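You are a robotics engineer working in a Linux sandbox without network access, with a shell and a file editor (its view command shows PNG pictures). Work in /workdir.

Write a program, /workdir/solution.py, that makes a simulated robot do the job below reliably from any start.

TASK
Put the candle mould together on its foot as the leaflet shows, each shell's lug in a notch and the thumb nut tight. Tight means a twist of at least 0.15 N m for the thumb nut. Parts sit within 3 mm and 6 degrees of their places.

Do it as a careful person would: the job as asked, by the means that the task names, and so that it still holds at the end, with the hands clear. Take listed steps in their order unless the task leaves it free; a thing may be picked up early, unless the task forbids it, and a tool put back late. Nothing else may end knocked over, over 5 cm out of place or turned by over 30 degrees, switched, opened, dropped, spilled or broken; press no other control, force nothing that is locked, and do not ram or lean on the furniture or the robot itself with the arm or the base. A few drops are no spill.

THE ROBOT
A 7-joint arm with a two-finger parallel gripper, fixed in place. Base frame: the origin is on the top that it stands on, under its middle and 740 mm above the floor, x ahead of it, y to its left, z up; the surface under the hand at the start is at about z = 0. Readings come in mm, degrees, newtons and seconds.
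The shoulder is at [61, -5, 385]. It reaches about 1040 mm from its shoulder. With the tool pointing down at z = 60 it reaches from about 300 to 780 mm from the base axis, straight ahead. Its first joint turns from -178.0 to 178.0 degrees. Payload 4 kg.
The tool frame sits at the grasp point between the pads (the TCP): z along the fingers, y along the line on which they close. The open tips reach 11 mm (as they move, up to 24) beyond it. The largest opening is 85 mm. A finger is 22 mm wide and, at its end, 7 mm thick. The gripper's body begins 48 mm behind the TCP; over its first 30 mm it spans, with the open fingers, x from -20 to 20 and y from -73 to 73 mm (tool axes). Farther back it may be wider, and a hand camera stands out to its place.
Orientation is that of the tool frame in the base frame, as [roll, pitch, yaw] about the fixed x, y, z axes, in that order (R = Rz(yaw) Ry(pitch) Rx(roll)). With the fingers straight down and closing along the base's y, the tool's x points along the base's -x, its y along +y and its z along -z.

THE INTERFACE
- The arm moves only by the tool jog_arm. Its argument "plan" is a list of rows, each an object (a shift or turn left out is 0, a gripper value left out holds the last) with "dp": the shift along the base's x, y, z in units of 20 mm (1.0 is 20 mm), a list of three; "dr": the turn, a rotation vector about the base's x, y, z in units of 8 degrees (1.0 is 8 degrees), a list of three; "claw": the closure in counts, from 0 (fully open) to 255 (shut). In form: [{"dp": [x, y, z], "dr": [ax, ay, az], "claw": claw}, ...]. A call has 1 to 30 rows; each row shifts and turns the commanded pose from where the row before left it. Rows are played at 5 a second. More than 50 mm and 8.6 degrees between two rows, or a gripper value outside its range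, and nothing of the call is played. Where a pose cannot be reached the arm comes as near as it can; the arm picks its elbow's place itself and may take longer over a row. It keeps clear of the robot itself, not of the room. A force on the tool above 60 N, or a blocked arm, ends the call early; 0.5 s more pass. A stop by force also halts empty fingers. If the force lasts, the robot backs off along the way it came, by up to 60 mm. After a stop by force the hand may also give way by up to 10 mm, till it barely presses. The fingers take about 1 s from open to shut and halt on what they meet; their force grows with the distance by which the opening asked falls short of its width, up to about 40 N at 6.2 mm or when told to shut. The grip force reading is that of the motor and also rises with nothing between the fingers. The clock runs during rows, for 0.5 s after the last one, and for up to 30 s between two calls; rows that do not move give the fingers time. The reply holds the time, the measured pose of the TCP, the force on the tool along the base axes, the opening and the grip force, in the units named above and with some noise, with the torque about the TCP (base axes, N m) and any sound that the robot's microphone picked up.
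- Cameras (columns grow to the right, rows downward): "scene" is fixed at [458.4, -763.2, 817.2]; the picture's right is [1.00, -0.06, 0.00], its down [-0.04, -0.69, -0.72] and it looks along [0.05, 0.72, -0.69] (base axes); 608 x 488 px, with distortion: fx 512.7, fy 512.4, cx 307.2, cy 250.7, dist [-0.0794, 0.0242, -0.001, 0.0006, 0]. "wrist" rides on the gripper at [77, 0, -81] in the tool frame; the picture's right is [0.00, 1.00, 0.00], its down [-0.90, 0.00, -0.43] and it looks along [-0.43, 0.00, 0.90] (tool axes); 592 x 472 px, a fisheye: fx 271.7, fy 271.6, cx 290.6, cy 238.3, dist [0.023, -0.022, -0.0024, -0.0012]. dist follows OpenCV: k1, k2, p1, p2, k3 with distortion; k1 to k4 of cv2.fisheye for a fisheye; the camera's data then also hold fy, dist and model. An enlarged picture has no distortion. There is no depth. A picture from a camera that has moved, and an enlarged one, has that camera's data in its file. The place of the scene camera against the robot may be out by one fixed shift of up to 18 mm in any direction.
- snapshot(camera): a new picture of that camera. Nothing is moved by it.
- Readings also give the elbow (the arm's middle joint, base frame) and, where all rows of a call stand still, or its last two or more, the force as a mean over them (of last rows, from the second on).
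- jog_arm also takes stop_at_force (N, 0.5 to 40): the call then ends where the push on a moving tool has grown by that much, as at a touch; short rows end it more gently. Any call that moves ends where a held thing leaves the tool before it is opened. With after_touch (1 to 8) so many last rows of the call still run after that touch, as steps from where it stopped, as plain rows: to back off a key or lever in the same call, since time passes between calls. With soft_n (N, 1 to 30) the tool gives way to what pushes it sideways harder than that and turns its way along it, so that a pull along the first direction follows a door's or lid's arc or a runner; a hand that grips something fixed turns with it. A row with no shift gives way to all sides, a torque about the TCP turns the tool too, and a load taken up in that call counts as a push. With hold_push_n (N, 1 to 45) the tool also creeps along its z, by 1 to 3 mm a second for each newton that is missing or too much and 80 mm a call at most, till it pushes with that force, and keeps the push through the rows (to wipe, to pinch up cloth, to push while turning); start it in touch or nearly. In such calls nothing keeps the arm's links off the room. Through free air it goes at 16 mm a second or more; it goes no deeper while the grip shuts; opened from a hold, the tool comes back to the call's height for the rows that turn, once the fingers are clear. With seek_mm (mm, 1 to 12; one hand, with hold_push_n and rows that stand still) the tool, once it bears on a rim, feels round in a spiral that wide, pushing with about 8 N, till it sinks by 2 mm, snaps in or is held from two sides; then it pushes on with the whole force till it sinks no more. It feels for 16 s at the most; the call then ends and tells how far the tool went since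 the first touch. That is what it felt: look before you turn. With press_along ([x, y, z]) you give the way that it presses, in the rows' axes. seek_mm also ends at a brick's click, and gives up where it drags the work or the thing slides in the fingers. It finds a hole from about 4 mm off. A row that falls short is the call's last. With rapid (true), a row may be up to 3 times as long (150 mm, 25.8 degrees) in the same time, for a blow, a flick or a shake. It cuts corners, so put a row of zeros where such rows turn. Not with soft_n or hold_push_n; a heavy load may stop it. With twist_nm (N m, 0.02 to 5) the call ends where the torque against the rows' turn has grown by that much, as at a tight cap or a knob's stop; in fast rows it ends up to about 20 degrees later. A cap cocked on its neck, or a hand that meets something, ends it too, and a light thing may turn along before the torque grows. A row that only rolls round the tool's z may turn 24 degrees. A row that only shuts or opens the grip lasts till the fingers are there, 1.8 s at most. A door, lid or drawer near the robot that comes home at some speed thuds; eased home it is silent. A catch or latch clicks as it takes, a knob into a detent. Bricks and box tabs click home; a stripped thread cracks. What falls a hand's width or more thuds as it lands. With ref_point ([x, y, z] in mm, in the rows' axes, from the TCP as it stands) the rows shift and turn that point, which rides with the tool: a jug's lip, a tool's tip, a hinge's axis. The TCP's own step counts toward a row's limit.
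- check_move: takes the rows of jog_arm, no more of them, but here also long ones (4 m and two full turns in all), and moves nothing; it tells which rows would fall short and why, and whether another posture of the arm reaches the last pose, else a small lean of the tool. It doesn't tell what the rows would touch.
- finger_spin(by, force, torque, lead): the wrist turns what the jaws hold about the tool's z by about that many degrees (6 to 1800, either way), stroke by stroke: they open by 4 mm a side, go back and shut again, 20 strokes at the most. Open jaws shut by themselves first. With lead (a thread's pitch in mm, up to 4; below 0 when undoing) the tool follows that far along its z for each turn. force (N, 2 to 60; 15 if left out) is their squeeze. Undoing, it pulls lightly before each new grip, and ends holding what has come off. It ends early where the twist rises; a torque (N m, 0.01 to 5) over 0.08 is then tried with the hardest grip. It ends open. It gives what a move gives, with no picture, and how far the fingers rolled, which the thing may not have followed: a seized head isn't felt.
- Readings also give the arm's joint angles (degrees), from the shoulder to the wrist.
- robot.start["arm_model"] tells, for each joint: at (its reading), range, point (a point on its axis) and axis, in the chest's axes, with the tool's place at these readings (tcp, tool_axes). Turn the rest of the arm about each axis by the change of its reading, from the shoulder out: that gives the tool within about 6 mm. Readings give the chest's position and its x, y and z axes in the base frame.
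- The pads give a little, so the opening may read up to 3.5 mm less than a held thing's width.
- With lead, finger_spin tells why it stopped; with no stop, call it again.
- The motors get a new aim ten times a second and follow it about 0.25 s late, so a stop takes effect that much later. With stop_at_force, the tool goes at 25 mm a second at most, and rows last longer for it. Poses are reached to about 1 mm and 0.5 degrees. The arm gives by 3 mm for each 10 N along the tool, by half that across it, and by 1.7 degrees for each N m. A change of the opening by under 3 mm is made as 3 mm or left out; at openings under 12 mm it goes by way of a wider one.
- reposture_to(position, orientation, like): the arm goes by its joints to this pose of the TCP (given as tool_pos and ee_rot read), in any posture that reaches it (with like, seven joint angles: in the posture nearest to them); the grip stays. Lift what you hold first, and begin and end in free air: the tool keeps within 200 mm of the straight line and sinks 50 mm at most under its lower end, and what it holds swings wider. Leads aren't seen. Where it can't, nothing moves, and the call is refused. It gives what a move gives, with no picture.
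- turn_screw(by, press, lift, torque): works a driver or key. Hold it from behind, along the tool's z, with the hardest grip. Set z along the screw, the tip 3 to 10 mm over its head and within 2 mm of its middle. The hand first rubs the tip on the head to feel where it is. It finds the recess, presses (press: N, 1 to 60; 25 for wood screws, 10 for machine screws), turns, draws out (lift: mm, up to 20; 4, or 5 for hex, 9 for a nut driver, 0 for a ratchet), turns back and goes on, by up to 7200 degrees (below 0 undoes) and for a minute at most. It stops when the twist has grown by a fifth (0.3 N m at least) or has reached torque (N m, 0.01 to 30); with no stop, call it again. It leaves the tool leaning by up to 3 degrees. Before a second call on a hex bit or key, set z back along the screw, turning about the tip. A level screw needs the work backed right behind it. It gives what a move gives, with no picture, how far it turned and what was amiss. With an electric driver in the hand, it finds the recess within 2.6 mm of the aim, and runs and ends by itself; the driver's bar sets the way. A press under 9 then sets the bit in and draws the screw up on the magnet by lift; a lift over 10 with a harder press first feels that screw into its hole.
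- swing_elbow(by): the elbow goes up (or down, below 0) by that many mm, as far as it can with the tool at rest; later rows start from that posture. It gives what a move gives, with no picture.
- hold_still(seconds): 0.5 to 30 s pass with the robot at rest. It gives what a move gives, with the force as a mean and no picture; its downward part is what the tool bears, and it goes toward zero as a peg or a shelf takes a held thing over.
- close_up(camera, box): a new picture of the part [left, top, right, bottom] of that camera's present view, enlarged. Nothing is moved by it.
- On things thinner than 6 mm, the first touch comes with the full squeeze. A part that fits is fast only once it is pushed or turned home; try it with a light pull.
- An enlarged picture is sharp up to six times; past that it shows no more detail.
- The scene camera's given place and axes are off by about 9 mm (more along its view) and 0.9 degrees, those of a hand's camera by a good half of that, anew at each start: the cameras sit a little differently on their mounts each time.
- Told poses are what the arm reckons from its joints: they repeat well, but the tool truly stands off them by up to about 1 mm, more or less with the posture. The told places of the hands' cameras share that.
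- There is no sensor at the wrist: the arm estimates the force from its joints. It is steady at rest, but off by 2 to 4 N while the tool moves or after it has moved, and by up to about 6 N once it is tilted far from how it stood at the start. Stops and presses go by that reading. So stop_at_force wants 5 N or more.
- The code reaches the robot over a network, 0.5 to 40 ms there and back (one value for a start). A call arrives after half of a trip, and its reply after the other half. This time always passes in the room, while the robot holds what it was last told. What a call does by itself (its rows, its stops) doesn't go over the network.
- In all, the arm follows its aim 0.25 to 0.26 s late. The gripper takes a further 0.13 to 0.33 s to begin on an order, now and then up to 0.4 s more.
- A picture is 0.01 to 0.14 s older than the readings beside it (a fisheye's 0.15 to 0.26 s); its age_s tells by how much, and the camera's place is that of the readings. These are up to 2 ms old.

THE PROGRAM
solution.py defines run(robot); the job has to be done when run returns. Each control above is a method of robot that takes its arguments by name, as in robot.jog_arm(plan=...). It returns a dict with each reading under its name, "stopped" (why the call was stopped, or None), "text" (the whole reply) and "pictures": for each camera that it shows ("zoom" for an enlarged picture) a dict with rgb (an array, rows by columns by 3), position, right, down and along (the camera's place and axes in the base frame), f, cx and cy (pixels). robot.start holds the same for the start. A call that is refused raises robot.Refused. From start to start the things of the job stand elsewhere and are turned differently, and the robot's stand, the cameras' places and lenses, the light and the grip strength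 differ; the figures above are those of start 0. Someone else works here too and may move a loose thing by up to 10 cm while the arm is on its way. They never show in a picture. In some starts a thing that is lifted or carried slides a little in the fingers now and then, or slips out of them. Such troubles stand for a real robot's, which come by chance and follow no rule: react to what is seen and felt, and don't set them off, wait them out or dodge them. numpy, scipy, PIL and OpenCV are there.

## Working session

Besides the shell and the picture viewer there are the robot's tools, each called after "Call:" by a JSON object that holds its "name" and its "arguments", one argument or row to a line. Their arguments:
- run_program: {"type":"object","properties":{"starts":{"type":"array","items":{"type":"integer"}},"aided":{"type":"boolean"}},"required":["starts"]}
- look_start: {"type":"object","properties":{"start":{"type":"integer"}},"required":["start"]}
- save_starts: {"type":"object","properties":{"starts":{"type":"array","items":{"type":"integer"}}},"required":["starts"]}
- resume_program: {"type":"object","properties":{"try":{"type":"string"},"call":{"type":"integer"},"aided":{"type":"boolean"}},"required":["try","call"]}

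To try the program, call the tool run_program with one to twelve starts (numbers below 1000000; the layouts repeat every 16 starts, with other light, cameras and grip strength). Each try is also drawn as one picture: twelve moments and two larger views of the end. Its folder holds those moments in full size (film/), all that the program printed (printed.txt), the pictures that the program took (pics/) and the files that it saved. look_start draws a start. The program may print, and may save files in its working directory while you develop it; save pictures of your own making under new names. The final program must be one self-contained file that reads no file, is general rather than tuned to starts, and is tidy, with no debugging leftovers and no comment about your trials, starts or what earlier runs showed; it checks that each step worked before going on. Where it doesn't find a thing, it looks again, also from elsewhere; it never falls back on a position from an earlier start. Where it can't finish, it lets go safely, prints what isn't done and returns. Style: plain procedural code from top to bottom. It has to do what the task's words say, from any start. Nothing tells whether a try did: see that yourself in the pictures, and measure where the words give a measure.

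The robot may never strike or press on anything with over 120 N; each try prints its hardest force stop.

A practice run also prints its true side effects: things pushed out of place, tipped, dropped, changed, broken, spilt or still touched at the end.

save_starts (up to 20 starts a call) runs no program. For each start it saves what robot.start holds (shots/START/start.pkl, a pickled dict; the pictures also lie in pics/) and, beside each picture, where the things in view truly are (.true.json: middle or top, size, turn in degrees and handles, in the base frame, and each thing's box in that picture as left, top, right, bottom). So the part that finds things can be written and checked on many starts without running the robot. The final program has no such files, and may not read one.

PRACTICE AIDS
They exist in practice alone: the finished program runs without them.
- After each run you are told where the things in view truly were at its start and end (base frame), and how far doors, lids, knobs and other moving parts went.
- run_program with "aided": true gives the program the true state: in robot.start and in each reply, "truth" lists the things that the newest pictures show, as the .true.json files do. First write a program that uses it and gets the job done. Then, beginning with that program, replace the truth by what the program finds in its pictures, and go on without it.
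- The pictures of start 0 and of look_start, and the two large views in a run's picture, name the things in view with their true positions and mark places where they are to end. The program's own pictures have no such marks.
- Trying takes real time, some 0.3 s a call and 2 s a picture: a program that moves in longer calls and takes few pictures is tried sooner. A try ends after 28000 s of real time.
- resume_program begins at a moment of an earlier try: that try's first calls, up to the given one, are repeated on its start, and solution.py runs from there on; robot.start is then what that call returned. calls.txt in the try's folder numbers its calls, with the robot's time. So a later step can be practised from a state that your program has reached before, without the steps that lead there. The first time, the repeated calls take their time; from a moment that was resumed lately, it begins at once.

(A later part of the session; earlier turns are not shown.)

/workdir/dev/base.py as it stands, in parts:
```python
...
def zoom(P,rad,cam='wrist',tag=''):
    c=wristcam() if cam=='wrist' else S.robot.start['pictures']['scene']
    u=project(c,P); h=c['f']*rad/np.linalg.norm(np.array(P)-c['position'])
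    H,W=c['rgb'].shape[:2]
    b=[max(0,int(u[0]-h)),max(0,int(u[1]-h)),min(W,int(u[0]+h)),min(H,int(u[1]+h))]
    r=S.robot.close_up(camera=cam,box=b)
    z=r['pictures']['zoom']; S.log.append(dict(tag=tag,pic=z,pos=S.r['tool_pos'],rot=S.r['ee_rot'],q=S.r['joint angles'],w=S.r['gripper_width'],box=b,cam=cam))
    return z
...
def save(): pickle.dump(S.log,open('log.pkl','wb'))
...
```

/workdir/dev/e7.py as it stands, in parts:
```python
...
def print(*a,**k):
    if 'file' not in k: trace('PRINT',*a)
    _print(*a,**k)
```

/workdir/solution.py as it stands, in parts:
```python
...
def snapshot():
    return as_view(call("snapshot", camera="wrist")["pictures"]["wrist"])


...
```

Call:
{"name": "run_program", "arguments": {
  "starts": [224,225,226,227,228,229,230,231,232,233,234,235]
}}

```text
start 224: the program ran to its end; ended at 1312 s after 748 calls; force stops 0; side effects: none; picture: runs/039_start224/film.png
truly, at the start (base frame, mm): mould foot middle [378.0, 9.0, 81.0], turned 61.0 degrees; seal plug middle [368.0, 202.0, 14.0], turned -144.0 degrees; mould shell middle [229.0, 328.0, 55.0], turned 169.0 degrees; mould shell middle [169.0, 101.0, 60.0], turned -162.0 degrees; wide blue band middle [759.0, -311.0, 7.0], turned -65.0 degrees; narrow yellow band middle [626.0, -166.0, 12.0], turned -45.0 degrees; pouring collar middle [626.0, -307.0, 16.0], turned -45.0 degrees; wick bar middle [555.0, -237.0, 10.0], turned -45.0 degrees; thumb nut middle [324.0, 247.0, 8.0], turned 138.0 degrees; candle mould leaflet middle [638.0, 137.0, 133.0], turned -46.0 degrees; mould parts tray middle [626.0, -237.0, 5.0], turned -45.0 degrees
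truly, at the end (base frame, mm): mould foot middle [378.0, 9.0, 81.0], turned 61.0 degrees; mould shell middle [385.0, 22.0, 72.0], turned 60.0 degrees; mould shell middle [370.0, -4.0, 72.0], turned -120.0 degrees; wide blue band middle [378.0, 9.0, 63.0], turned -124.0 degrees; narrow yellow band middle [378.0, 9.0, 99.0], turned -13.0 degrees; pouring collar middle [378.0, 9.0, 131.0], turned 26.0 degrees; wick bar middle [379.0, 10.0, 146.0], turned 61.0 degrees; thumb nut middle [378.0, 9.0, 158.0], turned -135.0 degrees; mould parts tray middle [626.0, -237.0, 5.0], turned -45.0 degrees; candle mould leaflet middle [638.0, 137.0, 133.0], turned -46.0 degrees; shell tray middle [225.0, 156.0, 7.0], turned -44.0 degrees
The wick bar has left the fingers.
The wick bar has left the fingers.
The mould is together and its nut is tight.

start 225: the program ran to its end; ended at 973 s after 494 calls; force stops 0; side effects: none; picture: runs/039_start225/film.png
truly, at the start (base frame, mm): mould foot middle [350.0, -71.0, 81.0], turned 124.0 degrees; seal plug middle [478.0, 171.0, 19.0], turned -79.0 degrees; mould shell middle [407.0, 105.0, 60.0], turned 28.0 degrees; mould shell middle [703.0, 175.0, 55.0], turned 35.0 degrees; wide blue band middle [152.0, -308.0, 12.0], turned -135.0 degrees; narrow yellow band middle [223.0, -237.0, 12.0], turned -135.0 degrees; pouring collar middle [81.0, -237.0, 16.0], turned -135.0 degrees; wick bar middle [69.0, -363.0, 5.0], turned -161.0 degrees; thumb nut middle [623.0, 61.0, 8.0], turned 178.0 degrees; candle mould leaflet middle [551.0, -224.0, 133.0], turned -134.0 degrees
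truly, at the end (base frame, mm): mould foot middle [350.0, -71.0, 81.0], turned 124.0 degrees; mould shell middle [358.0, -84.0, 72.0], turned -57.0 degrees; mould shell middle [341.0, -58.0, 72.0], turned 124.0 degrees; wide blue band middle [350.0, -70.0, 63.0], turned -57.0 degrees; narrow yellow band middle [350.0, -71.0, 99.0], turned -161.0 degrees; pouring collar middle [350.0, -71.0, 130.0], turned -132.0 degrees; wick bar middle [350.0, -71.0, 145.0], turned -56.0 degrees; thumb nut middle [350.0, -71.0, 157.0], turned 105.0 degrees; candle mould leaflet middle [551.0, -224.0, 133.0], turned -134.0 degrees; mould parts tray middle [152.0, -237.0, 5.0], turned -135.0 degrees
The blue band is not where it was seen.
The mould is together and its nut is tight.

start 226: the program ran to its end; ended at 1032 s after 535 calls; force stops 0; side effects: none; picture: runs/039_start226/film.png
truly, at the start (base frame, mm): mould foot middle [327.0, 29.0, 81.0], turned 133.0 degrees; seal plug middle [585.0, 232.0, 19.0], turned -95.0 degrees; mould shell middle [457.0, 52.0, 55.0], turned -41.0 degrees; mould shell middle [697.0, 210.0, 55.0], turned 59.0 degrees; wide blue band middle [57.0, -351.0, 7.0], turned -42.0 degrees; narrow yellow band middle [318.0, -216.0, 7.0], turned 101.0 degrees; pouring collar middle [163.0, -322.0, 16.0], turned -91.0 degrees; wick bar middle [-2.0, -292.0, 5.0], turned 24.0 degrees; thumb nut middle [578.0, 317.0, 8.0], turned 120.0 degrees; candle mould leaflet middle [615.0, -163.0, 133.0], turned -134.0 degrees
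truly, at the end (base frame, mm): mould foot middle [327.0, 29.0, 81.0], turned 133.0 degrees; mould shell middle [337.0, 17.0, 72.0], turned -48.0 degrees; mould shell middle [317.0, 39.0, 72.0], turned 133.0 degrees; wide blue band middle [327.0, 28.0, 63.0], turned 47.0 degrees; narrow yellow band middle [327.0, 29.0, 99.0], turned 69.0 degrees; pouring collar middle [327.0, 28.0, 130.0], turned -108.0 degrees; wick bar middle [328.0, 28.0, 145.0], turned 133.0 degrees; thumb nut middle [327.0, 29.0, 157.0], turned 13.0 degrees; candle mould leaflet middle [615.0, -163.0, 133.0], turned -134.0 degrees; shell tray middle [548.0, 159.0, 7.0], turned -135.0 degrees
The plug has left the fingers.
The mould is together and its nut is tight.

start 227: the program ran to its end; ended at 444 s after 251 calls; force stops 0; side effects: none; picture: runs/039_start227/film.png
truly, at the start (base frame, mm): mould foot middle [322.0, 211.0, 81.0], turned 153.0 degrees; seal plug middle [230.0, 407.0, 19.0], turned 167.0 degrees; mould shell middle [143.0, 323.0, 55.0], turned -35.0 degrees; mould shell middle [403.0, 469.0, 55.0], turned 128.0 degrees; wide blue band middle [322.0, -159.0, 12.0], turned -92.0 degrees; narrow yellow band middle [326.0, -59.0, 12.0], turned -92.0 degrees; pouring collar middle [226.0, -247.0, 11.0], turned -164.0 degrees; wick bar middle [226.0, -55.0, 10.0], turned -92.0 degrees; thumb nut middle [345.0, 550.0, 9.0], turned -100.0 degrees; shell tray middle [289.0, 433.0, 7.0], turned -88.0 degrees; pink daisy t-shirt middle [296.0, 713.0, 32.0], its own corners (two of the hem, then the upper outer ends) [[301.0, 634.0, 1.0], [292.0, 706.0, 1.0], [394.0, 762.0, 1.0], [219.0, 658.0, 1.0]], the middle of its top edge [318.0, 797.0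, 5.0], 21% lying open; candle mould leaflet middle [536.0, 136.0, 133.0], turned -90.0 degrees
truly, at the end (base frame, mm): mould foot middle [322.0, 211.0, 81.0], turned 153.0 degrees; seal plug middle [363.0, 139.0, 22.0], turned -120.0 degrees; mould shell middle [143.0, 323.0, 55.0], turned -35.0 degrees; mould shell middle [403.0, 469.0, 55.0], turned 128.0 degrees; wide blue band middle [322.0, -159.0, 12.0], turned -92.0 degrees; narrow yellow band middle [326.0, -59.0, 12.0], turned -92.0 degrees; pouring collar middle [226.0, -247.0, 11.0], turned -164.0 degrees; wick bar middle [226.0, -55.0, 10.0], turned -92.0 degrees; thumb nut middle [345.0, 550.0, 9.0], turned -100.0 degrees; candle mould leaflet middle [536.0, 136.0, 133.0], turned -90.0 degrees; mould parts tray middle [274.0, -107.0, 5.0], turned -92.0 degrees; shell tray middle [289.0, 433.0, 7.0], turned -88.0 degrees
The plug has left the fingers.
Not done: the plug is not fitted.
Not done: the first shell is not fitted.
Not done: the second shell is not fitted.
Not done: the blue band is not fitted.
Not done: the yellow band is not fitted.
Not done: the collar is not fitted.
Not done: the wick bar is not fitted.
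Not done: the thumb nut is not fitted.
Not done: the thumb nut is not known to be tight.

start 228: the program ran to its end; ended at 998 s after 498 calls; force stops 0; side effects: none; picture: runs/039_start228/film.png
truly, at the start (base frame, mm): mould foot middle [413.0, 5.0, 81.0], turned -53.0 degrees; seal plug middle [521.0, 215.0, 19.0], turned 175.0 degrees; mould shell middle [623.0, 225.0, 60.0], turned -39.0 degrees; mould shell middle [580.0, 280.0, 60.0], turned 110.0 degrees; wide blue band middle [162.0, -258.0, 12.0], turned -147.0 degrees; narrow yellow band middle [159.0, -416.0, 7.0], turned 1.0 degrees; pouring collar middle [27.0, -311.0, 11.0], turned 178.0 degrees; wick bar middle [86.0, -357.0, 5.0], turned 44.0 degrees; thumb nut middle [646.0, 75.0, 8.0], turned -148.0 degrees; candle mould leaflet middle [474.0, -279.0, 133.0], turned -143.0 degrees; shell tray middle [564.0, 190.0, 7.0], turned -132.0 degrees
truly, at the end (base frame, mm): mould foot middle [413.0, 5.0, 81.0], turned -53.0 degrees; mould shell middle [422.0, -7.0, 72.0], turned -54.0 degrees; mould shell middle [405.0, 17.0, 72.0], turned 126.0 degrees; wide blue band middle [413.0, 5.0, 63.0], turned -65.0 degrees; narrow yellow band middle [414.0, 5.0, 99.0], turned 68.0 degrees; pouring collar middle [414.0, 5.0, 130.0], turned 139.0 degrees; wick bar middle [413.0, 5.0, 145.0], turned 126.0 degrees; thumb nut middle [413.0, 5.0, 157.0], turned 168.0 degrees; candle mould leaflet middle [474.0, -279.0, 133.0], turned -143.0 degrees; mould parts tray middle [176.0, -189.0, 5.0], turned -147.0 degrees; shell tray middle [564.0, 190.0, 7.0], turned -132.0 degrees
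The mould is together and its nut is tight.

start 229: the program ran to its end; ended at 987 s after 491 calls; force stops 0; side effects: none; picture: runs/039_start229/film.png
truly, at the start (base frame, mm): mould foot middle [288.0, -84.0, 81.0], turned -142.0 degrees; seal plug middle [442.0, 194.0, 19.0], turned -135.0 degrees; mould shell middle [566.0, 193.0, 55.0], turned 61.0 degrees; mould shell middle [466.0, 127.0, 60.0], turned 116.0 degrees; wide blue band middle [41.0, -345.0, 12.0], turned -130.0 degrees; narrow yellow band middle [235.0, -255.0, 7.0], turned 140.0 degrees; pouring collar middle [11.0, -439.0, 11.0], turned -11.0 degrees; wick bar middle [29.0, -204.0, 10.0], turned -130.0 degrees; thumb nut middle [321.0, 47.0, 8.0], turned -175.0 degrees; candle mould leaflet middle [412.0, -293.0, 133.0], turned -137.0 degrees; mould parts tray middle [35.0, -275.0, 5.0], turned -130.0 degrees
truly, at the end (base frame, mm): mould foot middle [288.0, -84.0, 81.0], turned -142.0 degrees; mould shell middle [277.0, -94.0, 72.0], turned -141.0 degrees; mould shell middle [300.0, -75.0, 72.0], turned 39.0 degrees; wide blue band middle [289.0, -84.0, 63.0], turned -62.0 degrees; narrow yellow band middle [288.0, -85.0, 99.0], turned -169.0 degrees; pouring collar middle [289.0, -84.0, 130.0], turned -43.0 degrees; wick bar middle [288.0, -84.0, 145.0], turned 38.0 degrees; thumb nut middle [288.0, -84.0, 157.0], turned -7.0 degrees; candle mould leaflet middle [412.0, -293.0, 133.0], turned -137.0 degrees; shell tray middle [442.0, 124.0, 7.0], turned -135.0 degrees; mould parts tray middle [35.0, -275.0, 5.0], turned -130.0 degrees
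The mould is together and its nut is tight.

start 230: the program ran to its end; ended at 1099 s after 572 calls; force stops 0; side effects: none; picture: runs/039_start230/film.png
truly, at the start (base frame, mm): mould foot middle [328.0, -95.0, 81.0], turned -117.0 degrees; seal plug middle [378.0, 76.0, 14.0], turned 122.0 degrees; mould shell middle [688.0, 139.0, 55.0], turned 23.0 degrees; mould shell middle [583.0, 13.0, 55.0], turned -171.0 degrees; wide blue band middle [8.0, -365.0, 7.0], turned -46.0 degrees; narrow yellow band middle [187.0, -281.0, 12.0], turned -135.0 degrees; pouring collar middle [45.0, -280.0, 16.0], turned -135.0 degrees; wick bar middle [116.0, -210.0, 10.0], turned -135.0 degrees; thumb nut middle [549.0, 262.0, 8.0], turned -177.0 degrees; shell tray middle [513.0, 124.0, 7.0], turned -135.0 degrees; pink daisy t-shirt middle [713.0, 295.0, 32.0], its own corners (two of the hem, then the upper outer ends) [[661.0, 236.0, 1.0], [705.0, 293.0, 1.0], [818.0, 260.0, 1.0], [620.0, 311.0, 1.0]], the middle of its top edge [788.0, 339.0, 5.0], 21% lying open
truly, at the end (base frame, mm): mould foot middle [328.0, -95.0, 81.0], turned -117.0 degrees; mould shell middle [335.0, -81.0, 72.0], turned 63.0 degrees; mould shell middle [322.0, -108.0, 72.0], turned -117.0 degrees; wide blue band middle [329.0, -94.0, 63.0], turned -13.0 degrees; narrow yellow band middle [328.0, -94.0, 99.0], turned -168.0 degrees; pouring collar middle [328.0, -95.0, 130.0], turned -62.0 degrees; wick bar middle [329.0, -94.0, 145.0], turned -117.0 degrees; thumb nut middle [328.0, -95.0, 157.0], turned 174.0 degrees; candle mould leaflet middle [493.0, -265.0, 133.0], turned -132.0 degrees; mould parts tray middle [116.0, -281.0, 5.0], turned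 -135.0 degrees
The collar is not where it was seen.
The collar has left the fingers.
The mould is together and its nut is tight.

start 231: the program ran to its end; ended at 975 s after 492 calls; force stops 0; side effects: none; picture: runs/039_start231/film.png
truly, at the start (base frame, mm): mould foot middle [280.0, 188.0, 81.0], turned 35.0 degrees; seal plug middle [359.0, 411.0, 14.0], turned -17.0 degrees; mould shell middle [254.0, 402.0, 60.0], turned 74.0 degrees; mould shell middle [90.0, 270.0, 55.0], turned 177.0 degrees; wide blue band middle [254.0, -297.0, 7.0], turned -88.0 degrees; narrow yellow band middle [355.0, -58.0, 7.0], turned -77.0 degrees; pouring collar middle [175.0, -210.0, 16.0], turned -90.0 degrees; wick bar middle [175.0, -110.0, 10.0], turned -90.0 degrees; thumb nut middle [161.0, 487.0, 13.0], turned -135.0 degrees; candle mould leaflet middle [495.0, 120.0, 133.0], turned -90.0 degrees
truly, at the end (base frame, mm): mould foot middle [280.0, 188.0, 81.0], turned 35.0 degrees; mould shell middle [293.0, 197.0, 72.0], turned 33.0 degrees; mould shell middle [268.0, 179.0, 72.0], turned -145.0 degrees; wide blue band middle [281.0, 188.0, 63.0], turned -37.0 degrees; narrow yellow band middle [280.0, 188.0, 99.0], turned 24.0 degrees; pouring collar middle [280.0, 189.0, 130.0], turned -108.0 degrees; wick bar middle [280.0, 188.0, 145.0], turned -145.0 degrees; thumb nut middle [280.0, 188.0, 157.0], turned 118.0 degrees; candle mould leaflet middle [495.0, 120.0, 133.0], turned -90.0 degrees; mould parts tray middle [225.0, -160.0, 5.0], turned -90.0 degrees
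The mould is together and its nut is tight.

start 232: the program ran to its end; ended at 1150 s after 576 calls; force stops 0; side effects: none; picture: runs/039_start232/film.png
truly, at the start (base frame, mm): mould foot middle [548.0, 199.0, 81.0], turned 97.0 degrees; seal plug middle [684.0, 283.0, 19.0], turned -31.0 degrees; mould shell middle [626.0, 330.0, 60.0], turned 12.0 degrees; mould shell middle [797.0, 224.0, 55.0], turned -57.0 degrees; wide blue band middle [329.0, -131.0, 12.0], turned -135.0 degrees; narrow yellow band middle [400.0, -60.0, 12.0], turned -135.0 degrees; pouring collar middle [259.0, -201.0, 11.0], turned 180.0 degrees; wick bar middle [329.0, 11.0, 10.0], turned -135.0 degrees; thumb nut middle [737.0, 328.0, 13.0], turned -39.0 degrees; mould parts tray middle [329.0, -60.0, 5.0], turned -135.0 degrees
truly, at the end (base frame, mm): mould foot middle [548.0, 199.0, 81.0], turned 97.0 degrees; mould shell middle [550.0, 184.0, 72.0], turned -82.0 degrees; mould shell middle [546.0, 214.0, 72.0], turned 99.0 degrees; wide blue band middle [548.0, 199.0, 63.0], turned -68.0 degrees; narrow yellow band middle [549.0, 199.0, 99.0], turned -68.0 degrees; pouring collar middle [548.0, 198.0, 130.0], turned -53.0 degrees; wick bar middle [548.0, 199.0, 145.0], turned -82.0 degrees; thumb nut middle [548.0, 199.0, 157.0], turned -135.0 degrees; candle mould leaflet middle [683.0, -61.0, 133.0], turned -131.0 degrees; shell tray middle [725.0, 336.0, 7.0], turned -135.0 degrees; mould parts tray middle [329.0, -60.0, 5.0], turned -135.0 degrees
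The mould is together and its nut is tight.

start 233: the program ran to its end; ended at 1060 s after 544 calls; force stops 0; side effects: none; picture: runs/039_start233/film.png
truly, at the start (base frame, mm): mould foot middle [366.0, -87.0, 81.0], turned -117.0 degrees; seal plug middle [635.0, 65.0, 14.0], turned -177.0 degrees; mould shell middle [506.0, 185.0, 60.0], turned -112.0 degrees; mould shell middle [320.0, 114.0, 55.0], turned 57.0 degrees; wide blue band middle [259.0, -223.0, 7.0], turned 33.0 degrees; narrow yellow band middle [134.0, -351.0, 12.0], turned 126.0 degrees; pouring collar middle [46.0, -272.0, 16.0], turned -135.0 degrees; wick bar middle [36.0, -393.0, 5.0], turned -88.0 degrees; thumb nut middle [635.0, 201.0, 8.0], turned -61.0 degrees; candle mould leaflet middle [508.0, -237.0, 133.0], turned -141.0 degrees; mould parts tray middle [117.0, -272.0, 5.0], turned -135.0 degrees
truly, at the end (base frame, mm): mould foot middle [366.0, -87.0, 81.0], turned -117.0 degrees; mould shell middle [359.0, -100.0, 72.0], turned -116.0 degrees; mould shell middle [373.0, -74.0, 72.0], turned 64.0 degrees; wide blue band middle [366.0, -86.0, 63.0], turned 66.0 degrees; narrow yellow band middle [366.0, -87.0, 99.0], turned 113.0 degrees; pouring collar middle [366.0, -87.0, 130.0], turned -155.0 degrees; wick bar middle [366.0, -87.0, 145.0], turned 63.0 degrees; thumb nut middle [366.0, -87.0, 157.0], turned -109.0 degrees; shell tray middle [513.0, 124.0, 7.0], turned -135.0 degrees; candle mould leaflet middle [508.0, -237.0, 133.0], turned -141.0 degrees
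The first shell has left the fingers.
The mould is together and its nut is tight.

start 234: the program ran to its end; ended at 942 s after 490 calls; force stops 0; side effects: none; picture: runs/039_start234/film.png
truly, at the start (base frame, mm): mould foot middle [324.0, -77.0, 81.0], turned -167.0 degrees; seal plug middle [580.0, 132.0, 19.0], turned -69.0 degrees; mould shell middle [554.0, -17.0, 55.0], turned -40.0 degrees; mould shell middle [502.0, 28.0, 55.0], turned -20.0 degrees; wide blue band middle [21.0, -388.0, 7.0], turned 143.0 degrees; narrow yellow band middle [187.0, -272.0, 12.0], turned -135.0 degrees; pouring collar middle [105.0, -449.0, 11.0], turned 20.0 degrees; wick bar middle [-25.0, -337.0, 5.0], turned 46.0 degrees; thumb nut middle [512.0, 182.0, 13.0], turned -2.0 degrees; candle mould leaflet middle [442.0, -304.0, 133.0], turned -126.0 degrees
truly, at the end (base frame, mm): mould foot middle [324.0, -77.0, 81.0], turned -167.0 degrees; mould shell middle [310.0, -81.0, 72.0], turned -167.0 degrees; mould shell middle [339.0, -74.0, 72.0], turned 13.0 degrees; wide blue band middle [324.0, -77.0, 63.0], turned -160.0 degrees; narrow yellow band middle [324.0, -78.0, 99.0], turned -168.0 degrees; pouring collar middle [325.0, -78.0, 131.0], turned 48.0 degrees; wick bar middle [325.0, -78.0, 146.0], turned -167.0 degrees; thumb nut middle [324.0, -77.0, 158.0], turned 127.0 degrees; candle mould leaflet middle [442.0, -304.0, 133.0], turned -126.0 degrees; mould parts tray middle [117.0, -272.0, 5.0], turned -135.0 degrees
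The plug is not where it was seen.
The mould is together and its nut is tight.

start 235: the program ran to its end; ended at 1553 s after 788 calls; force stops 0; side effects: none; picture: runs/039_start235/film.png
truly, at the start (base frame, mm): mould foot middle [312.0, -44.0, 81.0], turned -31.0 degrees; seal plug middle [385.0, 133.0, 14.0], turned -168.0 degrees; mould shell middle [534.0, 318.0, 60.0], turned 7.0 degrees; mould shell middle [714.0, 86.0, 13.0], turned 118.0 degrees; wide blue band middle [117.0, -272.0, 12.0], turned -135.0 degrees; narrow yellow band middle [187.0, -202.0, 12.0], turned -135.0 degrees; pouring collar middle [10.0, -307.0, 11.0], turned -24.0 degrees; wick bar middle [117.0, -131.0, 10.0], turned -135.0 degrees; thumb nut middle [495.0, 184.0, 13.0], turned 152.0 degrees; shell tray middle [538.0, 226.0, 7.0], turned -133.0 degrees; candle mould leaflet middle [499.0, -215.0, 133.0], turned -133.0 degrees; pink daisy t-shirt middle [713.0, 366.0, 32.0], its own corners (two of the hem, then the upper outer ends) [[661.0, 307.0, 1.0], [705.0, 364.0, 1.0], [818.0, 331.0, 1.0], [620.0, 381.0, 1.0]], the middle of its top edge [788.0, 409.0, 5.0], 21% lying open
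truly, at the end (base frame, mm): mould foot middle [312.0, -44.0, 81.0], turned -31.0 degrees; mould shell middle [325.0, -52.0, 72.0], turned -34.0 degrees; mould shell middle [300.0, -36.0, 72.0], turned 147.0 degrees; wide blue band middle [313.0, -44.0, 63.0], turned -61.0 degrees; narrow yellow band middle [312.0, -43.0, 99.0], turned -168.0 degrees; pouring collar middle [312.0, -43.0, 130.0], turned -147.0 degrees; wick bar middle [313.0, -44.0, 145.0], turned -31.0 degrees; thumb nut middle [312.0, -44.0, 157.0], turned 78.0 degrees; candle mould leaflet middle [499.0, -215.0, 133.0], turned -133.0 degrees; mould parts tray middle [117.0, -202.0, 5.0], turned -135.0 degrees
The first shell has left the fingers.
The first shell has left the fingers.
The collar has left the fingers.
The collar has left the fingers.
The wick bar is not where it was seen.
The mould is together and its nut is tight.
```

```bash
cd /workdir && md5sum solution.py && ls runs/039_start227 runs/039_start227/film && ls runs/039_start227/pics | tail -5 && for s in 224 234 225; do echo == $s; grep -n "finger_spin" runs/039_start$s/calls.txt | cut -c1-260; done; tail -5 runs/039_start227/calls.txt | cut -c1-250
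```

```text
635fb1b783b10db790a45765663e9b7c  solution.py
runs/039_start227:
calls.txt
film
film.png
pics
printed.txt
solution.py

runs/039_start227/film:
00_0s.png
01_22s.png
02_54s.png
03_86s.png
04_106s.png
05_138s.png
06_173s.png
07_222s.png
08_261s.png
09_313s.png
10_393s.png
11_444s.png
276_wrist.png
280_zoom.json
280_zoom.png
287_zoom.json
287_zoom.png
== 224
737:737 1180.2 s finger_spin
738:738 1239.7 s finger_spin
739:739 1279.7 s finger_spin
740:740 1292.0 s finger_spin
741:741 1303.6 s finger_spin
== 234
480:480 810.8 s finger_spin
481:481 870.6 s finger_spin
482:482 909.6 s finger_spin
483:483 921.8 s finger_spin
484:484 933.9 s finger_spin
== 225
484:484 823.5 s finger_spin
485:485 883.9 s finger_spin
486:486 937.8 s finger_spin
487:487 950.1 s finger_spin
488:488 963.1 s finger_spin
247 436.9 s reposture_to
248 440.9 s reposture_to
249 442.7 s reposture_to
250 443.8 s hold_still
251 443.8 s close_up
```

View /workdir/runs/039_start227/film.png

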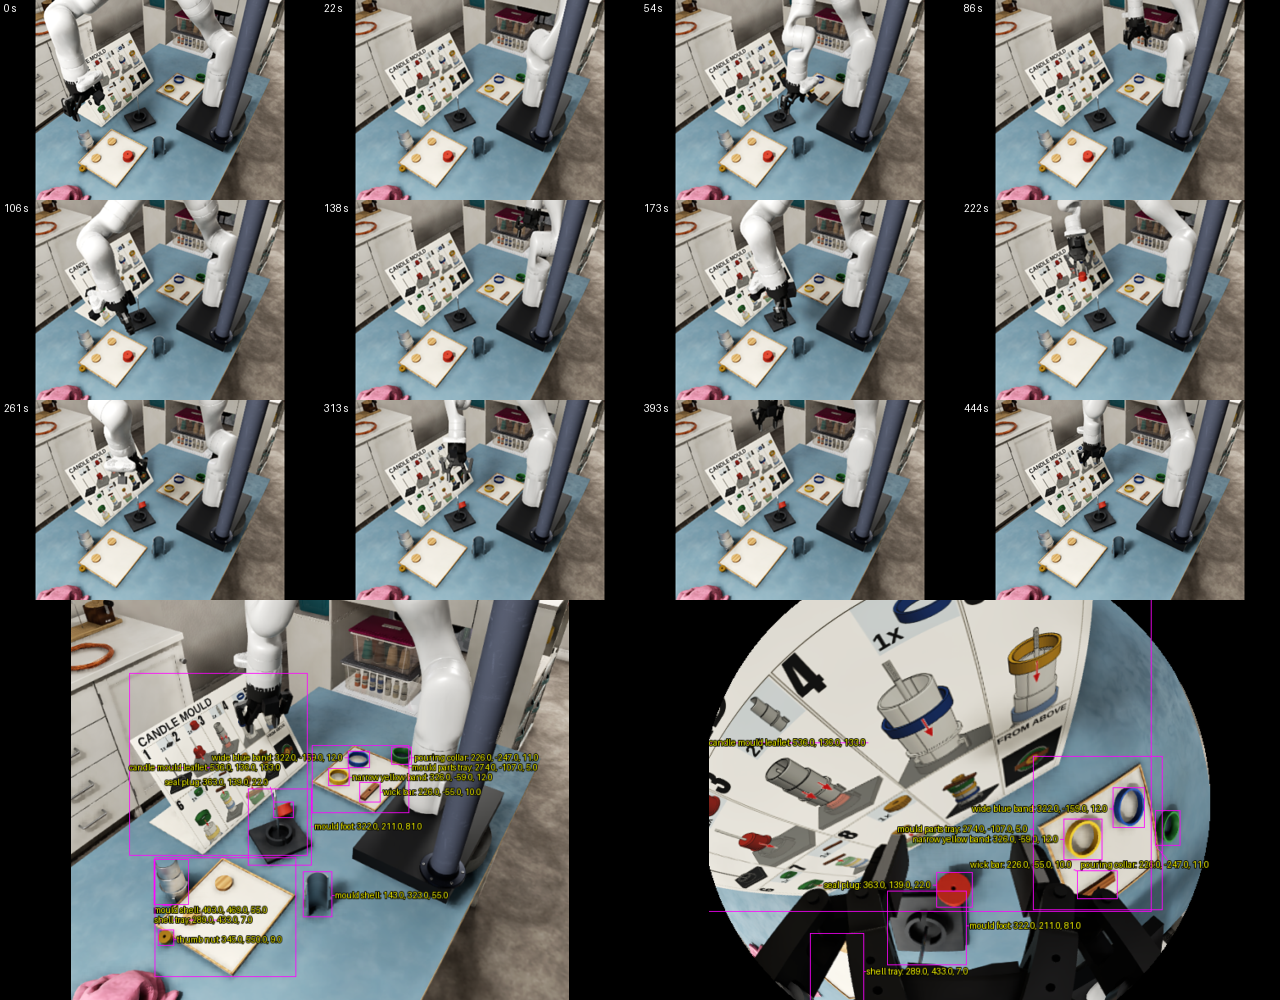

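```bash
cd /workdir && for s in 224 234 225 228; do ls runs/039_start$s/pics | grep zoom.png | sort -V | tail -1; done; python3 - <<'EOF'
import glob,re
from PIL import Image
ims=[]
for s in (224,234,225,228):
    fs=sorted(glob.glob(f'runs/039_start{s}/pics/*zoom.png'),key=lambda f:int(re.findall(r'(\d+)_zoom',f)[0]))
    ims.append(Image.open(fs[-1]).convert('RGB').resize((600,600)))
W=Image.new('RGB',(1200,1200))
for k,i in enumerate(ims): W.paste(i,((k%2)*600,(k//2)*600))
W.save('pics/nut4.png')
EOF
for s in 226 228 229 230 231 232 233 235; do echo -n "$s: "; grep -B1 "finger_spin" runs/039_start$s/calls.txt | awk '{if(p)printf "%.0f ", $2-p; p=$2}'; echo; done; for s in 224 234 225; do echo -n "$s: "; grep -B1 "finger_spin" runs/039_start$s/calls.txt | awk '{if(p)printf "%.0f ", $2-p; p=$2}'; echo; done; cat dev/resume.py; cat dev/e15.py
```

```text
803_zoom.png
538_zoom.png
542_zoom.png
546_zoom.png
226: 66 60 67 12 13 
228: 65 60 56 2 2 2 2 2 2 2 2 2 -929 18 12 12 
229: 68 62 54 13 12 
230: 66 60 54 12 13 
231: 66 61 54 12 14 
232: 65 60 69 2 2 2 2 2 2 2 2 2 -1100 12 13 
233: 65 73 40 12 6 
235: 68 61 54 12 12 
224: 66 60 40 12 12 
234: 66 60 39 12 12 
225: 66 60 54 12 13 

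def load_state(robot,path):
    begin(robot); STATE.update(_pk.load(open('/workdir/runs/'+path,'rb')))
    STATE['lens']=call('snapshot',camera='wrist')['pictures']['wrist']

def run(robot):
    load_state(robot,'032_start190/state_failed.pkl'); STATE['absent']=set()
    trace(assemble('second shell')); save_state('end')
```

View /workdir/pics/nut4.png

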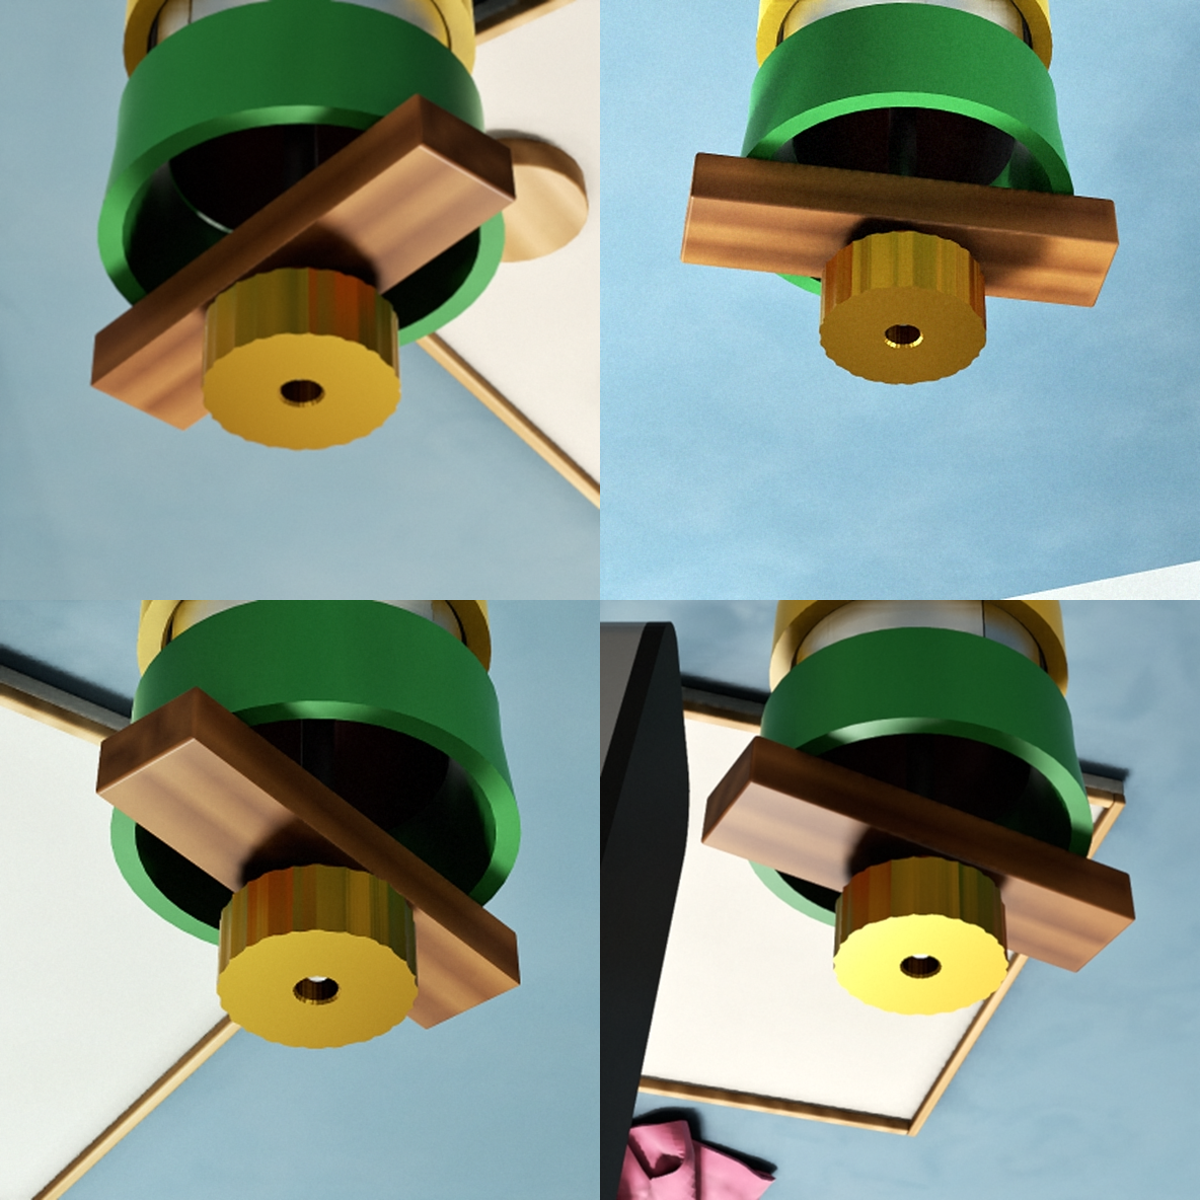

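```bash
cd /workdir && cat > dev/t_twist.py <<'EOF'
import numpy as np
def run(robot):
    def truth():
        r=robot.snapshot(camera='wrist')
        t=r.get('truth')
        out=[]
        for e in (t if isinstance(t,list) else sum(t.values(),[])):
            if any(k in str(e.get('name',e)) for k in ('nut','wick','collar')): out.append({k:v for k,v in e.items() if k not in ('box','size')})
        return out
    print(robot.start['text'])
    print(truth())
    r=robot.hold_still(seconds=1.0); t0=np.array(r['wrist_torque']); print('rest',t0,r['wrist_force'],r['tool_pos'],r['ee_rot'])
    r=robot.jog_arm(plan=[{'claw':255}]+[{}]*4)
    r=robot.hold_still(seconds=1.0); t1=np.array(r['wrist_torque']); print('shut',t1,r['gripper_width'],r['grasp_force'])
    for k in range(24):
        robot.jog_arm(plan=[{'dr':[0,0,0.75/8]}])
        r=robot.hold_still(seconds=0.6)
        print(k,np.round(np.array(r['wrist_torque'])-t1,3),r['ee_rot'][2], [e for e in truth() if 'nut' in str(e)] if k%4==3 else '')
    robot.jog_arm(plan=[{'claw':100}]+[{}]*4)
    print(truth())
EOF
cp dev/t_twist.py solution.py; sed -n '478,490p' runs/039_start234/calls.txt
```

```text
478 741.9 s close_up
479 744.7 s jog_arm
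480 810.8 s finger_spin
481 870.6 s finger_spin
482 909.6 s finger_spin
483 921.8 s finger_spin
484 933.9 s finger_spin
485 935.2 s jog_arm
486 936.6 s jog_arm
487 937.7 s jog_arm
488 941.4 s reposture_to
489 942.5 s hold_still
490 942.5 s close_up
```

Call:
{"name": "resume_program", "arguments": {
  "try": "039_start234",
  "call": 484,
  "aided": true
}}

```text
start 234: the program ran to its end; ended at 986 s after 60 calls; force stops 0; side effects: none; picture: runs/040_start234/film.png
truly, at the start (base frame, mm): mould foot middle [324.0, -77.0, 81.0], turned -167.0 degrees; seal plug middle [580.0, 132.0, 19.0], turned -69.0 degrees; mould shell middle [554.0, -17.0, 55.0], turned -40.0 degrees; mould shell middle [502.0, 28.0, 55.0], turned -20.0 degrees; wide blue band middle [21.0, -388.0, 7.0], turned 143.0 degrees; narrow yellow band middle [187.0, -272.0, 12.0], turned -135.0 degrees; pouring collar middle [105.0, -449.0, 11.0], turned 20.0 degrees; wick bar middle [-25.0, -337.0, 5.0], turned 46.0 degrees; thumb nut middle [512.0, 182.0, 13.0], turned -2.0 degrees; candle mould leaflet middle [442.0, -304.0, 133.0], turned -126.0 degrees
truly, at the end (base frame, mm): mould foot middle [324.0, -77.0, 81.0], turned -167.0 degrees; mould shell middle [310.0, -81.0, 72.0], turned -167.0 degrees; mould shell middle [339.0, -74.0, 72.0], turned 13.0 degrees; wide blue band middle [324.0, -77.0, 63.0], turned -160.0 degrees; narrow yellow band middle [324.0, -78.0, 99.0], turned -168.0 degrees; pouring collar middle [324.0, -78.0, 131.0], turned 48.0 degrees; wick bar middle [325.0, -78.0, 146.0], turned -166.0 degrees; thumb nut middle [324.0, -77.0, 158.0], turned 145.0 degrees; candle mould leaflet middle [442.0, -304.0, 133.0], turned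 -126.0 degrees; mould parts tray middle [117.0, -272.0, 5.0], turned -135.0 degrees; shell tray middle [556.0, 149.0, 7.0], turned -136.0 degrees
]
gripper_width: 39.3
grasp_force: 0.0
joint angles: [17.8, 24.5, 43.7, 136.1, -32.9, 30.4, -75.0]
elbow: [232.0, 48.1, 765.8]
chest position: [0.0, -0.0, 384.8]
chest axes: [[1.0, 0.0, 0.0], [0.0, 1.0, 0.0], [0.0, 0.0, 1.0]]
fingers rolled: 1.0
strokes: 2
stopped: the twist at the wrist rose to the torque asked for
[{'name': 'pouring collar', 'centre': [325.0, -78.0, 131.0], 'yaw': 48.0, 'tilt': 0, 'foot_top_z': [120.0, 141.0]}, {'name': 'wick bar', 'centre': [325.0, -78.0, 146.0], 'yaw': -167.0, 'tilt': 0, 'foot_top_z': [141.0, 150.0]}, {'name': 'thumb nut', 'centre': [324.0, -77.0, 158.0], 'yaw': 127.0, 'tilt': 0, 'foot_top_z': [150.0, 165.0]}]
rest [-0.32  0.11 -0.04] [1.4, 1.5, -0.5] [324.3, -77.1, 183.2] [179.7, -0.8, -127.5]
shut [-0.29  0.11 -0.04] 26.0 42.5
0 [ 0.01  0.01 -0.15] -127.0 
1 [-0.01  0.03 -0.09] -126.2 
2 [ 0.03  0.02 -0.17] -125.3 
3 [ 0.03  0.03 -0.15] -124.9 [{'name': 'thumb nut', 'centre': [324.0, -77.0, 158.0], 'yaw': 130.0, 'tilt': 0, 'foot_top_z': [150.0, 165.0]}]
4 [ 0.04  0.06 -0.09] -124.0 
5 [ 0.12  0.02 -0.04] -123.1 
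6 [ 0.07  0.02 -0.03] -122.6 
7 [ 0.09  0.02 -0.05] -121.7 [{'name': 'thumb nut', 'centre': [324.0, -77.0, 158.0], 'yaw': 133.0, 'tilt': 0, 'foot_top_z': [150.0, 165.0]}]
8 [ 0.15  0.06 -0.03] -120.7 
9 [ 0.13  0.07 -0.02] -120.3 
10 [ 0.08  0.03 -0.01] -119.4 
11 [0.03 0.06 0.01] -118.5 [{'name': 'thumb nut', 'centre': [324.0, -77.0, 158.0], 'yaw': 136.0, 'tilt': 0, 'foot_top_z': [150.0, 165.0]}]
12 [0.04 0.07 0.01] -118.1 
13 [-0.02  0.06  0.04] -117.3 
14 [ 0.06  0.07 -0.01] -116.4 
15 [ 0.05  0.06 -0.03] -115.8 [{'name': 'thumb nut', 'centre': [324.0, -77.0, 158.0], 'yaw': 139.0, 'tilt': 0, 'foot_top_z': [150.0, 165.0]}]
16 [ 0.13  0.   -0.03] -114.9 
17 [ 0.1   0.   -0.02] -114.3 
18 [ 0.09 -0.03 -0.05] -113.4 
19 [ 0.11 -0.01 -0.05] -112.7 [{'name': 'thumb nut', 'centre': [324.0, -77.0, 158.0], 'yaw': 142.0, 'tilt': 0, 'foot_top_z': [150.0, 165.0]}]
20 [0.12 0.06 0.03] -111.6 
21 [0.15 0.12 0.03] -111.2 
22 [0.1  0.12 0.02] -110.3 
23 [ 0.09  0.1  -0.02] -109.6 [{'name': 'thumb nut', 'centre': [324.0, -77.0, 158.0], 'yaw': 145.0, 'tilt': 0, 'foot_top_z': [150.0, 165.0]}]
[{'name': 'pouring collar', 'centre': [324.0, -78.0, 131.0], 'yaw': 48.0, 'tilt': 0, 'foot_top_z': [120.0, 141.0]}, {'name': 'wick bar', 'centre': [325.0, -78.0, 146.0], 'yaw': -166.0, 'tilt': 0, 'foot_top_z': [141.0, 150.0]}, {'name': 'thumb nut', 'centre': [324.0, -77.0, 158.0], 'yaw': 145.0, 'tilt': 0, 'foot_top_z': [150.0, 165.0]}]
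```

```bash
cd /workdir && cat > dev/t_twist2.py <<'EOF'
import numpy as np
def run(robot):
    def nut():
        t=robot.snapshot(camera='wrist').get('truth')
        return [(e['name'][:6],e['centre'][2],e['yaw']) for e in t if any(k in e['name'] for k in ('nut','wick','collar'))]
    def tz(s=2.0):
        r=robot.hold_still(seconds=s); return r['wrist_torque'][2], r['ee_rot'][2]
    print(nut(), [tz() for _ in range(3)])
    robot.jog_arm(plan=[{'claw':255}]+[{}]*4)
    z=[tz() for _ in range(3)]; t1=np.mean([a for a,_ in z]); print('shut',z)
    for k in range(16):
        robot.jog_arm(plan=[{'dr':[0,0,-0.5/8]}])
        z=[tz(0.6) for _ in range(4)]
        print(k,round(np.mean([a for a,_ in z])-t1,3),round(np.mean([a for _,a in z]),2), nut() if k%2 else '')
    for k in range(24):
        robot.jog_arm(plan=[{'dr':[0,0,0.5/8]}])
        z=[tz(0.6) for _ in range(4)]
        print('back',k,round(np.mean([a for a,_ in z])-t1,3),round(np.mean([a for _,a in z]),2), nut() if k%4==3 else '')
    robot.jog_arm(plan=[{'claw':100}]+[{}]*4)
EOF
cp dev/t_twist2.py solution.py; grep -n finger_spin runs/039_start225/calls.txt | tail -1; grep -h "rolled" runs/0[23]*/trace.txt | tail -12 | cut -c1-330
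```

```text
488:488 963.1 s finger_spin
[1235 c594 cpu152] ['tool_pos: [548.5, 199.1, 182.9]', 'ee_rot: [-179.9, 0.7, -119.6]', 'mean force: [-0.02, 1.98, 1.84]', 'joint angles: [40.3, 45.1, 31.5, 88.7, -28.0, 53.5, -119.3]', 'fingers rolled: 2.0', 'strokes: 2']
[1248 c595 cpu153] ['tool_pos: [548.7, 199.4, 182.9]', 'ee_rot: [180.0, 0.9, -131.6]', 'mean force: [1.36, -0.28, -0.24]', 'joint angles: [42.0, 45.7, 34.5, 88.9, -30.6, 54.2, -129.2]', 'fingers rolled: 2.0', 'strokes: 2']
[758 c440 cpu76] ['tool_pos: [364.5, -89.4, 183.8]', 'ee_rot: [179.6, 0.1, 112.4]', 'mean force: [-0.67, 1.17, 0.52]', 'joint angles: [31.4, 39.7, 70.2, 130.1, -53.7, 48.6, -172.2]', 'fingers rolled: 950.0', 'strokes: 6']
[818 c441 cpu76] ['tool_pos: [364.7, -89.3, 183.5]', 'ee_rot: [-179.8, 0.1, 112.0]', 'mean force: [-0.58, 0.06, -0.7]', 'joint angles: [32.2, 41.1, 71.7, 129.7, -54.1, 50.1, -172.3]', 'fingers rolled: 720.0', 'strokes: 5']
[873 c442 cpu76] ['tool_pos: [364.9, -89.2, 183.1]', 'ee_rot: [-179.7, -0.4, -172.5]', 'mean force: [0.98, 0.12, -0.33]', 'joint angles: [22.7, 31.5, 53.1, 129.2, -41.3, 38.4, -112.0]', 'fingers rolled: 502.0', 'strokes: 5']
[886 c443 cpu76] ['tool_pos: [364.9, -89.2, 182.8]', 'ee_rot: [-179.7, -0.4, -174.4]', 'mean force: [0.08, 0.0, 1.0]', 'joint angles: [23.0, 31.7, 53.6, 129.2, -41.7, 38.7, -113.4]', 'fingers rolled: 2.0', 'strokes: 2']
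[898 c444 cpu76] ['tool_pos: [365.3, -89.2, 182.6]', 'ee_rot: [-179.7, -0.4, 179.2]', 'mean force: [-0.65, 0.3, 0.68]', 'joint angles: [23.9, 32.5, 55.3, 129.2, -43.1, 39.6, -118.3]', 'fingers rolled: 1.0', 'strokes: 2']
[903 c540 cpu66] ['tool_pos: [333.7, -38.4, 182.4]', 'ee_rot: [179.4, -0.4, 112.5]', 'mean force: [-0.98, -2.34, 0.63]', 'joint angles: [42.4, 37.8, 74.1, 137.2, -55.7, 46.5, -174.5]', 'fingers rolled: 960.0', 'strokes: 6']
[963 c541 cpu66] ['tool_pos: [333.9, -39.1, 180.6]', 'ee_rot: [179.2, -0.1, 111.9]', 'mean force: [1.38, -1.56, 0.35]', 'joint angles: [42.2, 37.7, 73.6, 137.6, -56.3, 45.6, -174.6]', 'fingers rolled: 720.0', 'strokes: 5']
[1017 c542 cpu66] ['tool_pos: [333.9, -38.2, 178.9]', 'ee_rot: [-179.6, 0.8, -148.5]', 'mean force: [0.5, -1.16, 0.24]', 'joint angles: [27.0, 25.5, 46.4, 137.5, -39.9, 29.6, -96.2]', 'fingers rolled: 476.0', 'strokes: 5']
[1030 c543 cpu66] ['tool_pos: [334.2, -38.2, 179.0]', 'ee_rot: [-179.8, 0.8, -161.2]', 'mean force: [1.8, -2.6, 1.94]', 'joint angles: [29.5, 26.5, 50.1, 137.5, -42.5, 31.0, -106.0]', 'fingers rolled: 2.0', 'strokes: 2']
[1043 c544 cpu67] ['tool_pos: [334.5, -38.4, 178.9]', 'ee_rot: [-179.9, 0.9, -170.7]', 'mean force: [-0.6, -0.79, 1.27]', 'joint angles: [31.3, 27.4, 52.8, 137.5, -44.4, 32.2, -113.2]', 'fingers rolled: 2.0', 'strokes: 2']
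```

Call:
{"name": "resume_program", "arguments": {
  "try": "039_start234",
  "call": 484,
  "aided": true
}}

```text
start 234: the program ran to its end; ended at 1162 s after 223 calls; force stops 0; side effects: none; picture: runs/041_start234/film.png
truly, at the start (base frame, mm): mould foot middle [324.0, -77.0, 81.0], turned -167.0 degrees; seal plug middle [580.0, 132.0, 19.0], turned -69.0 degrees; mould shell middle [554.0, -17.0, 55.0], turned -40.0 degrees; mould shell middle [502.0, 28.0, 55.0], turned -20.0 degrees; wide blue band middle [21.0, -388.0, 7.0], turned 143.0 degrees; narrow yellow band middle [187.0, -272.0, 12.0], turned -135.0 degrees; pouring collar middle [105.0, -449.0, 11.0], turned 20.0 degrees; wick bar middle [-25.0, -337.0, 5.0], turned 46.0 degrees; thumb nut middle [512.0, 182.0, 13.0], turned -2.0 degrees; candle mould leaflet middle [442.0, -304.0, 133.0], turned -126.0 degrees
truly, at the end (base frame, mm): mould foot middle [324.0, -77.0, 81.0], turned -167.0 degrees; mould shell middle [310.0, -81.0, 72.0], turned -167.0 degrees; mould shell middle [339.0, -74.0, 72.0], turned 13.0 degrees; wide blue band middle [324.0, -77.0, 63.0], turned -160.0 degrees; narrow yellow band middle [324.0, -78.0, 99.0], turned -168.0 degrees; pouring collar middle [324.0, -78.0, 131.0], turned 48.0 degrees; wick bar middle [325.0, -78.0, 146.0], turned -167.0 degrees; thumb nut middle [324.0, -77.0, 158.0], turned 131.0 degrees; candle mould leaflet middle [442.0, -304.0, 133.0], turned -126.0 degrees; mould parts tray middle [117.0, -272.0, 5.0], turned -135.0 degrees; shell tray middle [556.0, 149.0, 7.0], turned -136.0 degrees
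[('pourin', 131.0, 48.0), ('wick b', 146.0, -167.0), ('thumb ', 158.0, 127.0)] [(-0.04, -127.5), (-0.04, -127.5), (-0.04, -127.5)]
shut [(-0.03, -127.5), (-0.04, -127.5), (-0.03, -127.5)]
0 0.098 -127.78 
1 0.098 -128.17 [('pourin', 131.0, 48.0), ('wick b', 146.0, -167.0), ('thumb ', 158.0, 127.0)]
2 0.118 -128.72 
3 0.123 -129.28 [('pourin', 131.0, 48.0), ('wick b', 146.0, -167.0), ('thumb ', 158.0, 126.0)]
4 0.118 -129.72 
5 0.113 -130.25 [('pourin', 131.0, 48.0), ('wick b', 146.0, -167.0), ('thumb ', 158.0, 125.0)]
6 0.106 -130.62 
7 0.113 -131.48 [('pourin', 131.0, 48.0), ('wick b', 146.0, -167.0), ('thumb ', 158.0, 124.0)]
8 0.108 -131.88 
9 0.106 -132.17 [('pourin', 131.0, 48.0), ('wick b', 146.0, -167.0), ('thumb ', 158.0, 123.0)]
10 0.133 -132.7 
11 0.103 -133.08 [('pourin', 131.0, 48.0), ('wick b', 146.0, -167.0), ('thumb ', 158.0, 122.0)]
12 0.108 -133.9 
13 0.101 -134.28 [('pourin', 131.0, 48.0), ('wick b', 146.0, -167.0), ('thumb ', 158.0, 121.0)]
14 0.103 -134.6 
15 0.141 -135.43 [('pourin', 131.0, 48.0), ('wick b', 146.0, -167.0), ('thumb ', 158.0, 120.0)]
back 0 0.058 -135.1 
back 1 0.008 -134.67 
back 2 0.008 -134.22 
back 3 0.016 -133.8 [('pourin', 131.0, 48.0), ('wick b', 146.0, -167.0), ('thumb ', 158.0, 122.0)]
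back 4 0.001 -133.18 
back 5 0.013 -132.72 
back 6 0.021 -132.25 
back 7 0.008 -131.83 [('pourin', 131.0, 48.0), ('wick b', 146.0, -167.0), ('thumb ', 158.0, 124.0)]
back 8 0.006 -131.22 
back 9 -0.002 -130.75 
back 10 0.018 -130.33 
back 11 0.011 -129.72 [('pourin', 131.0, 48.0), ('wick b', 146.0, -167.0), ('thumb ', 158.0, 126.0)]
back 12 0.013 -129.22 
back 13 0.018 -128.83 
back 14 0.016 -128.33 
back 15 -0.009 -127.72 [('pourin', 131.0, 48.0), ('wick b', 146.0, -167.0), ('thumb ', 158.0, 128.0)]
back 16 0.031 -127.22 
back 17 0.023 -126.8 
back 18 0.036 -126.22 
back 19 0.031 -125.78 [('pourin', 131.0, 48.0), ('wick b', 146.0, -167.0), ('thumb ', 158.0, 129.0)]
back 20 0.103 -125.1 
back 21 0.086 -124.6 
back 22 0.091 -124.12 
back 23 0.088 -123.65 [('pourin', 131.0, 48.0), ('wick b', 146.0, -167.0), ('thumb ', 158.0, 131.0)]
```

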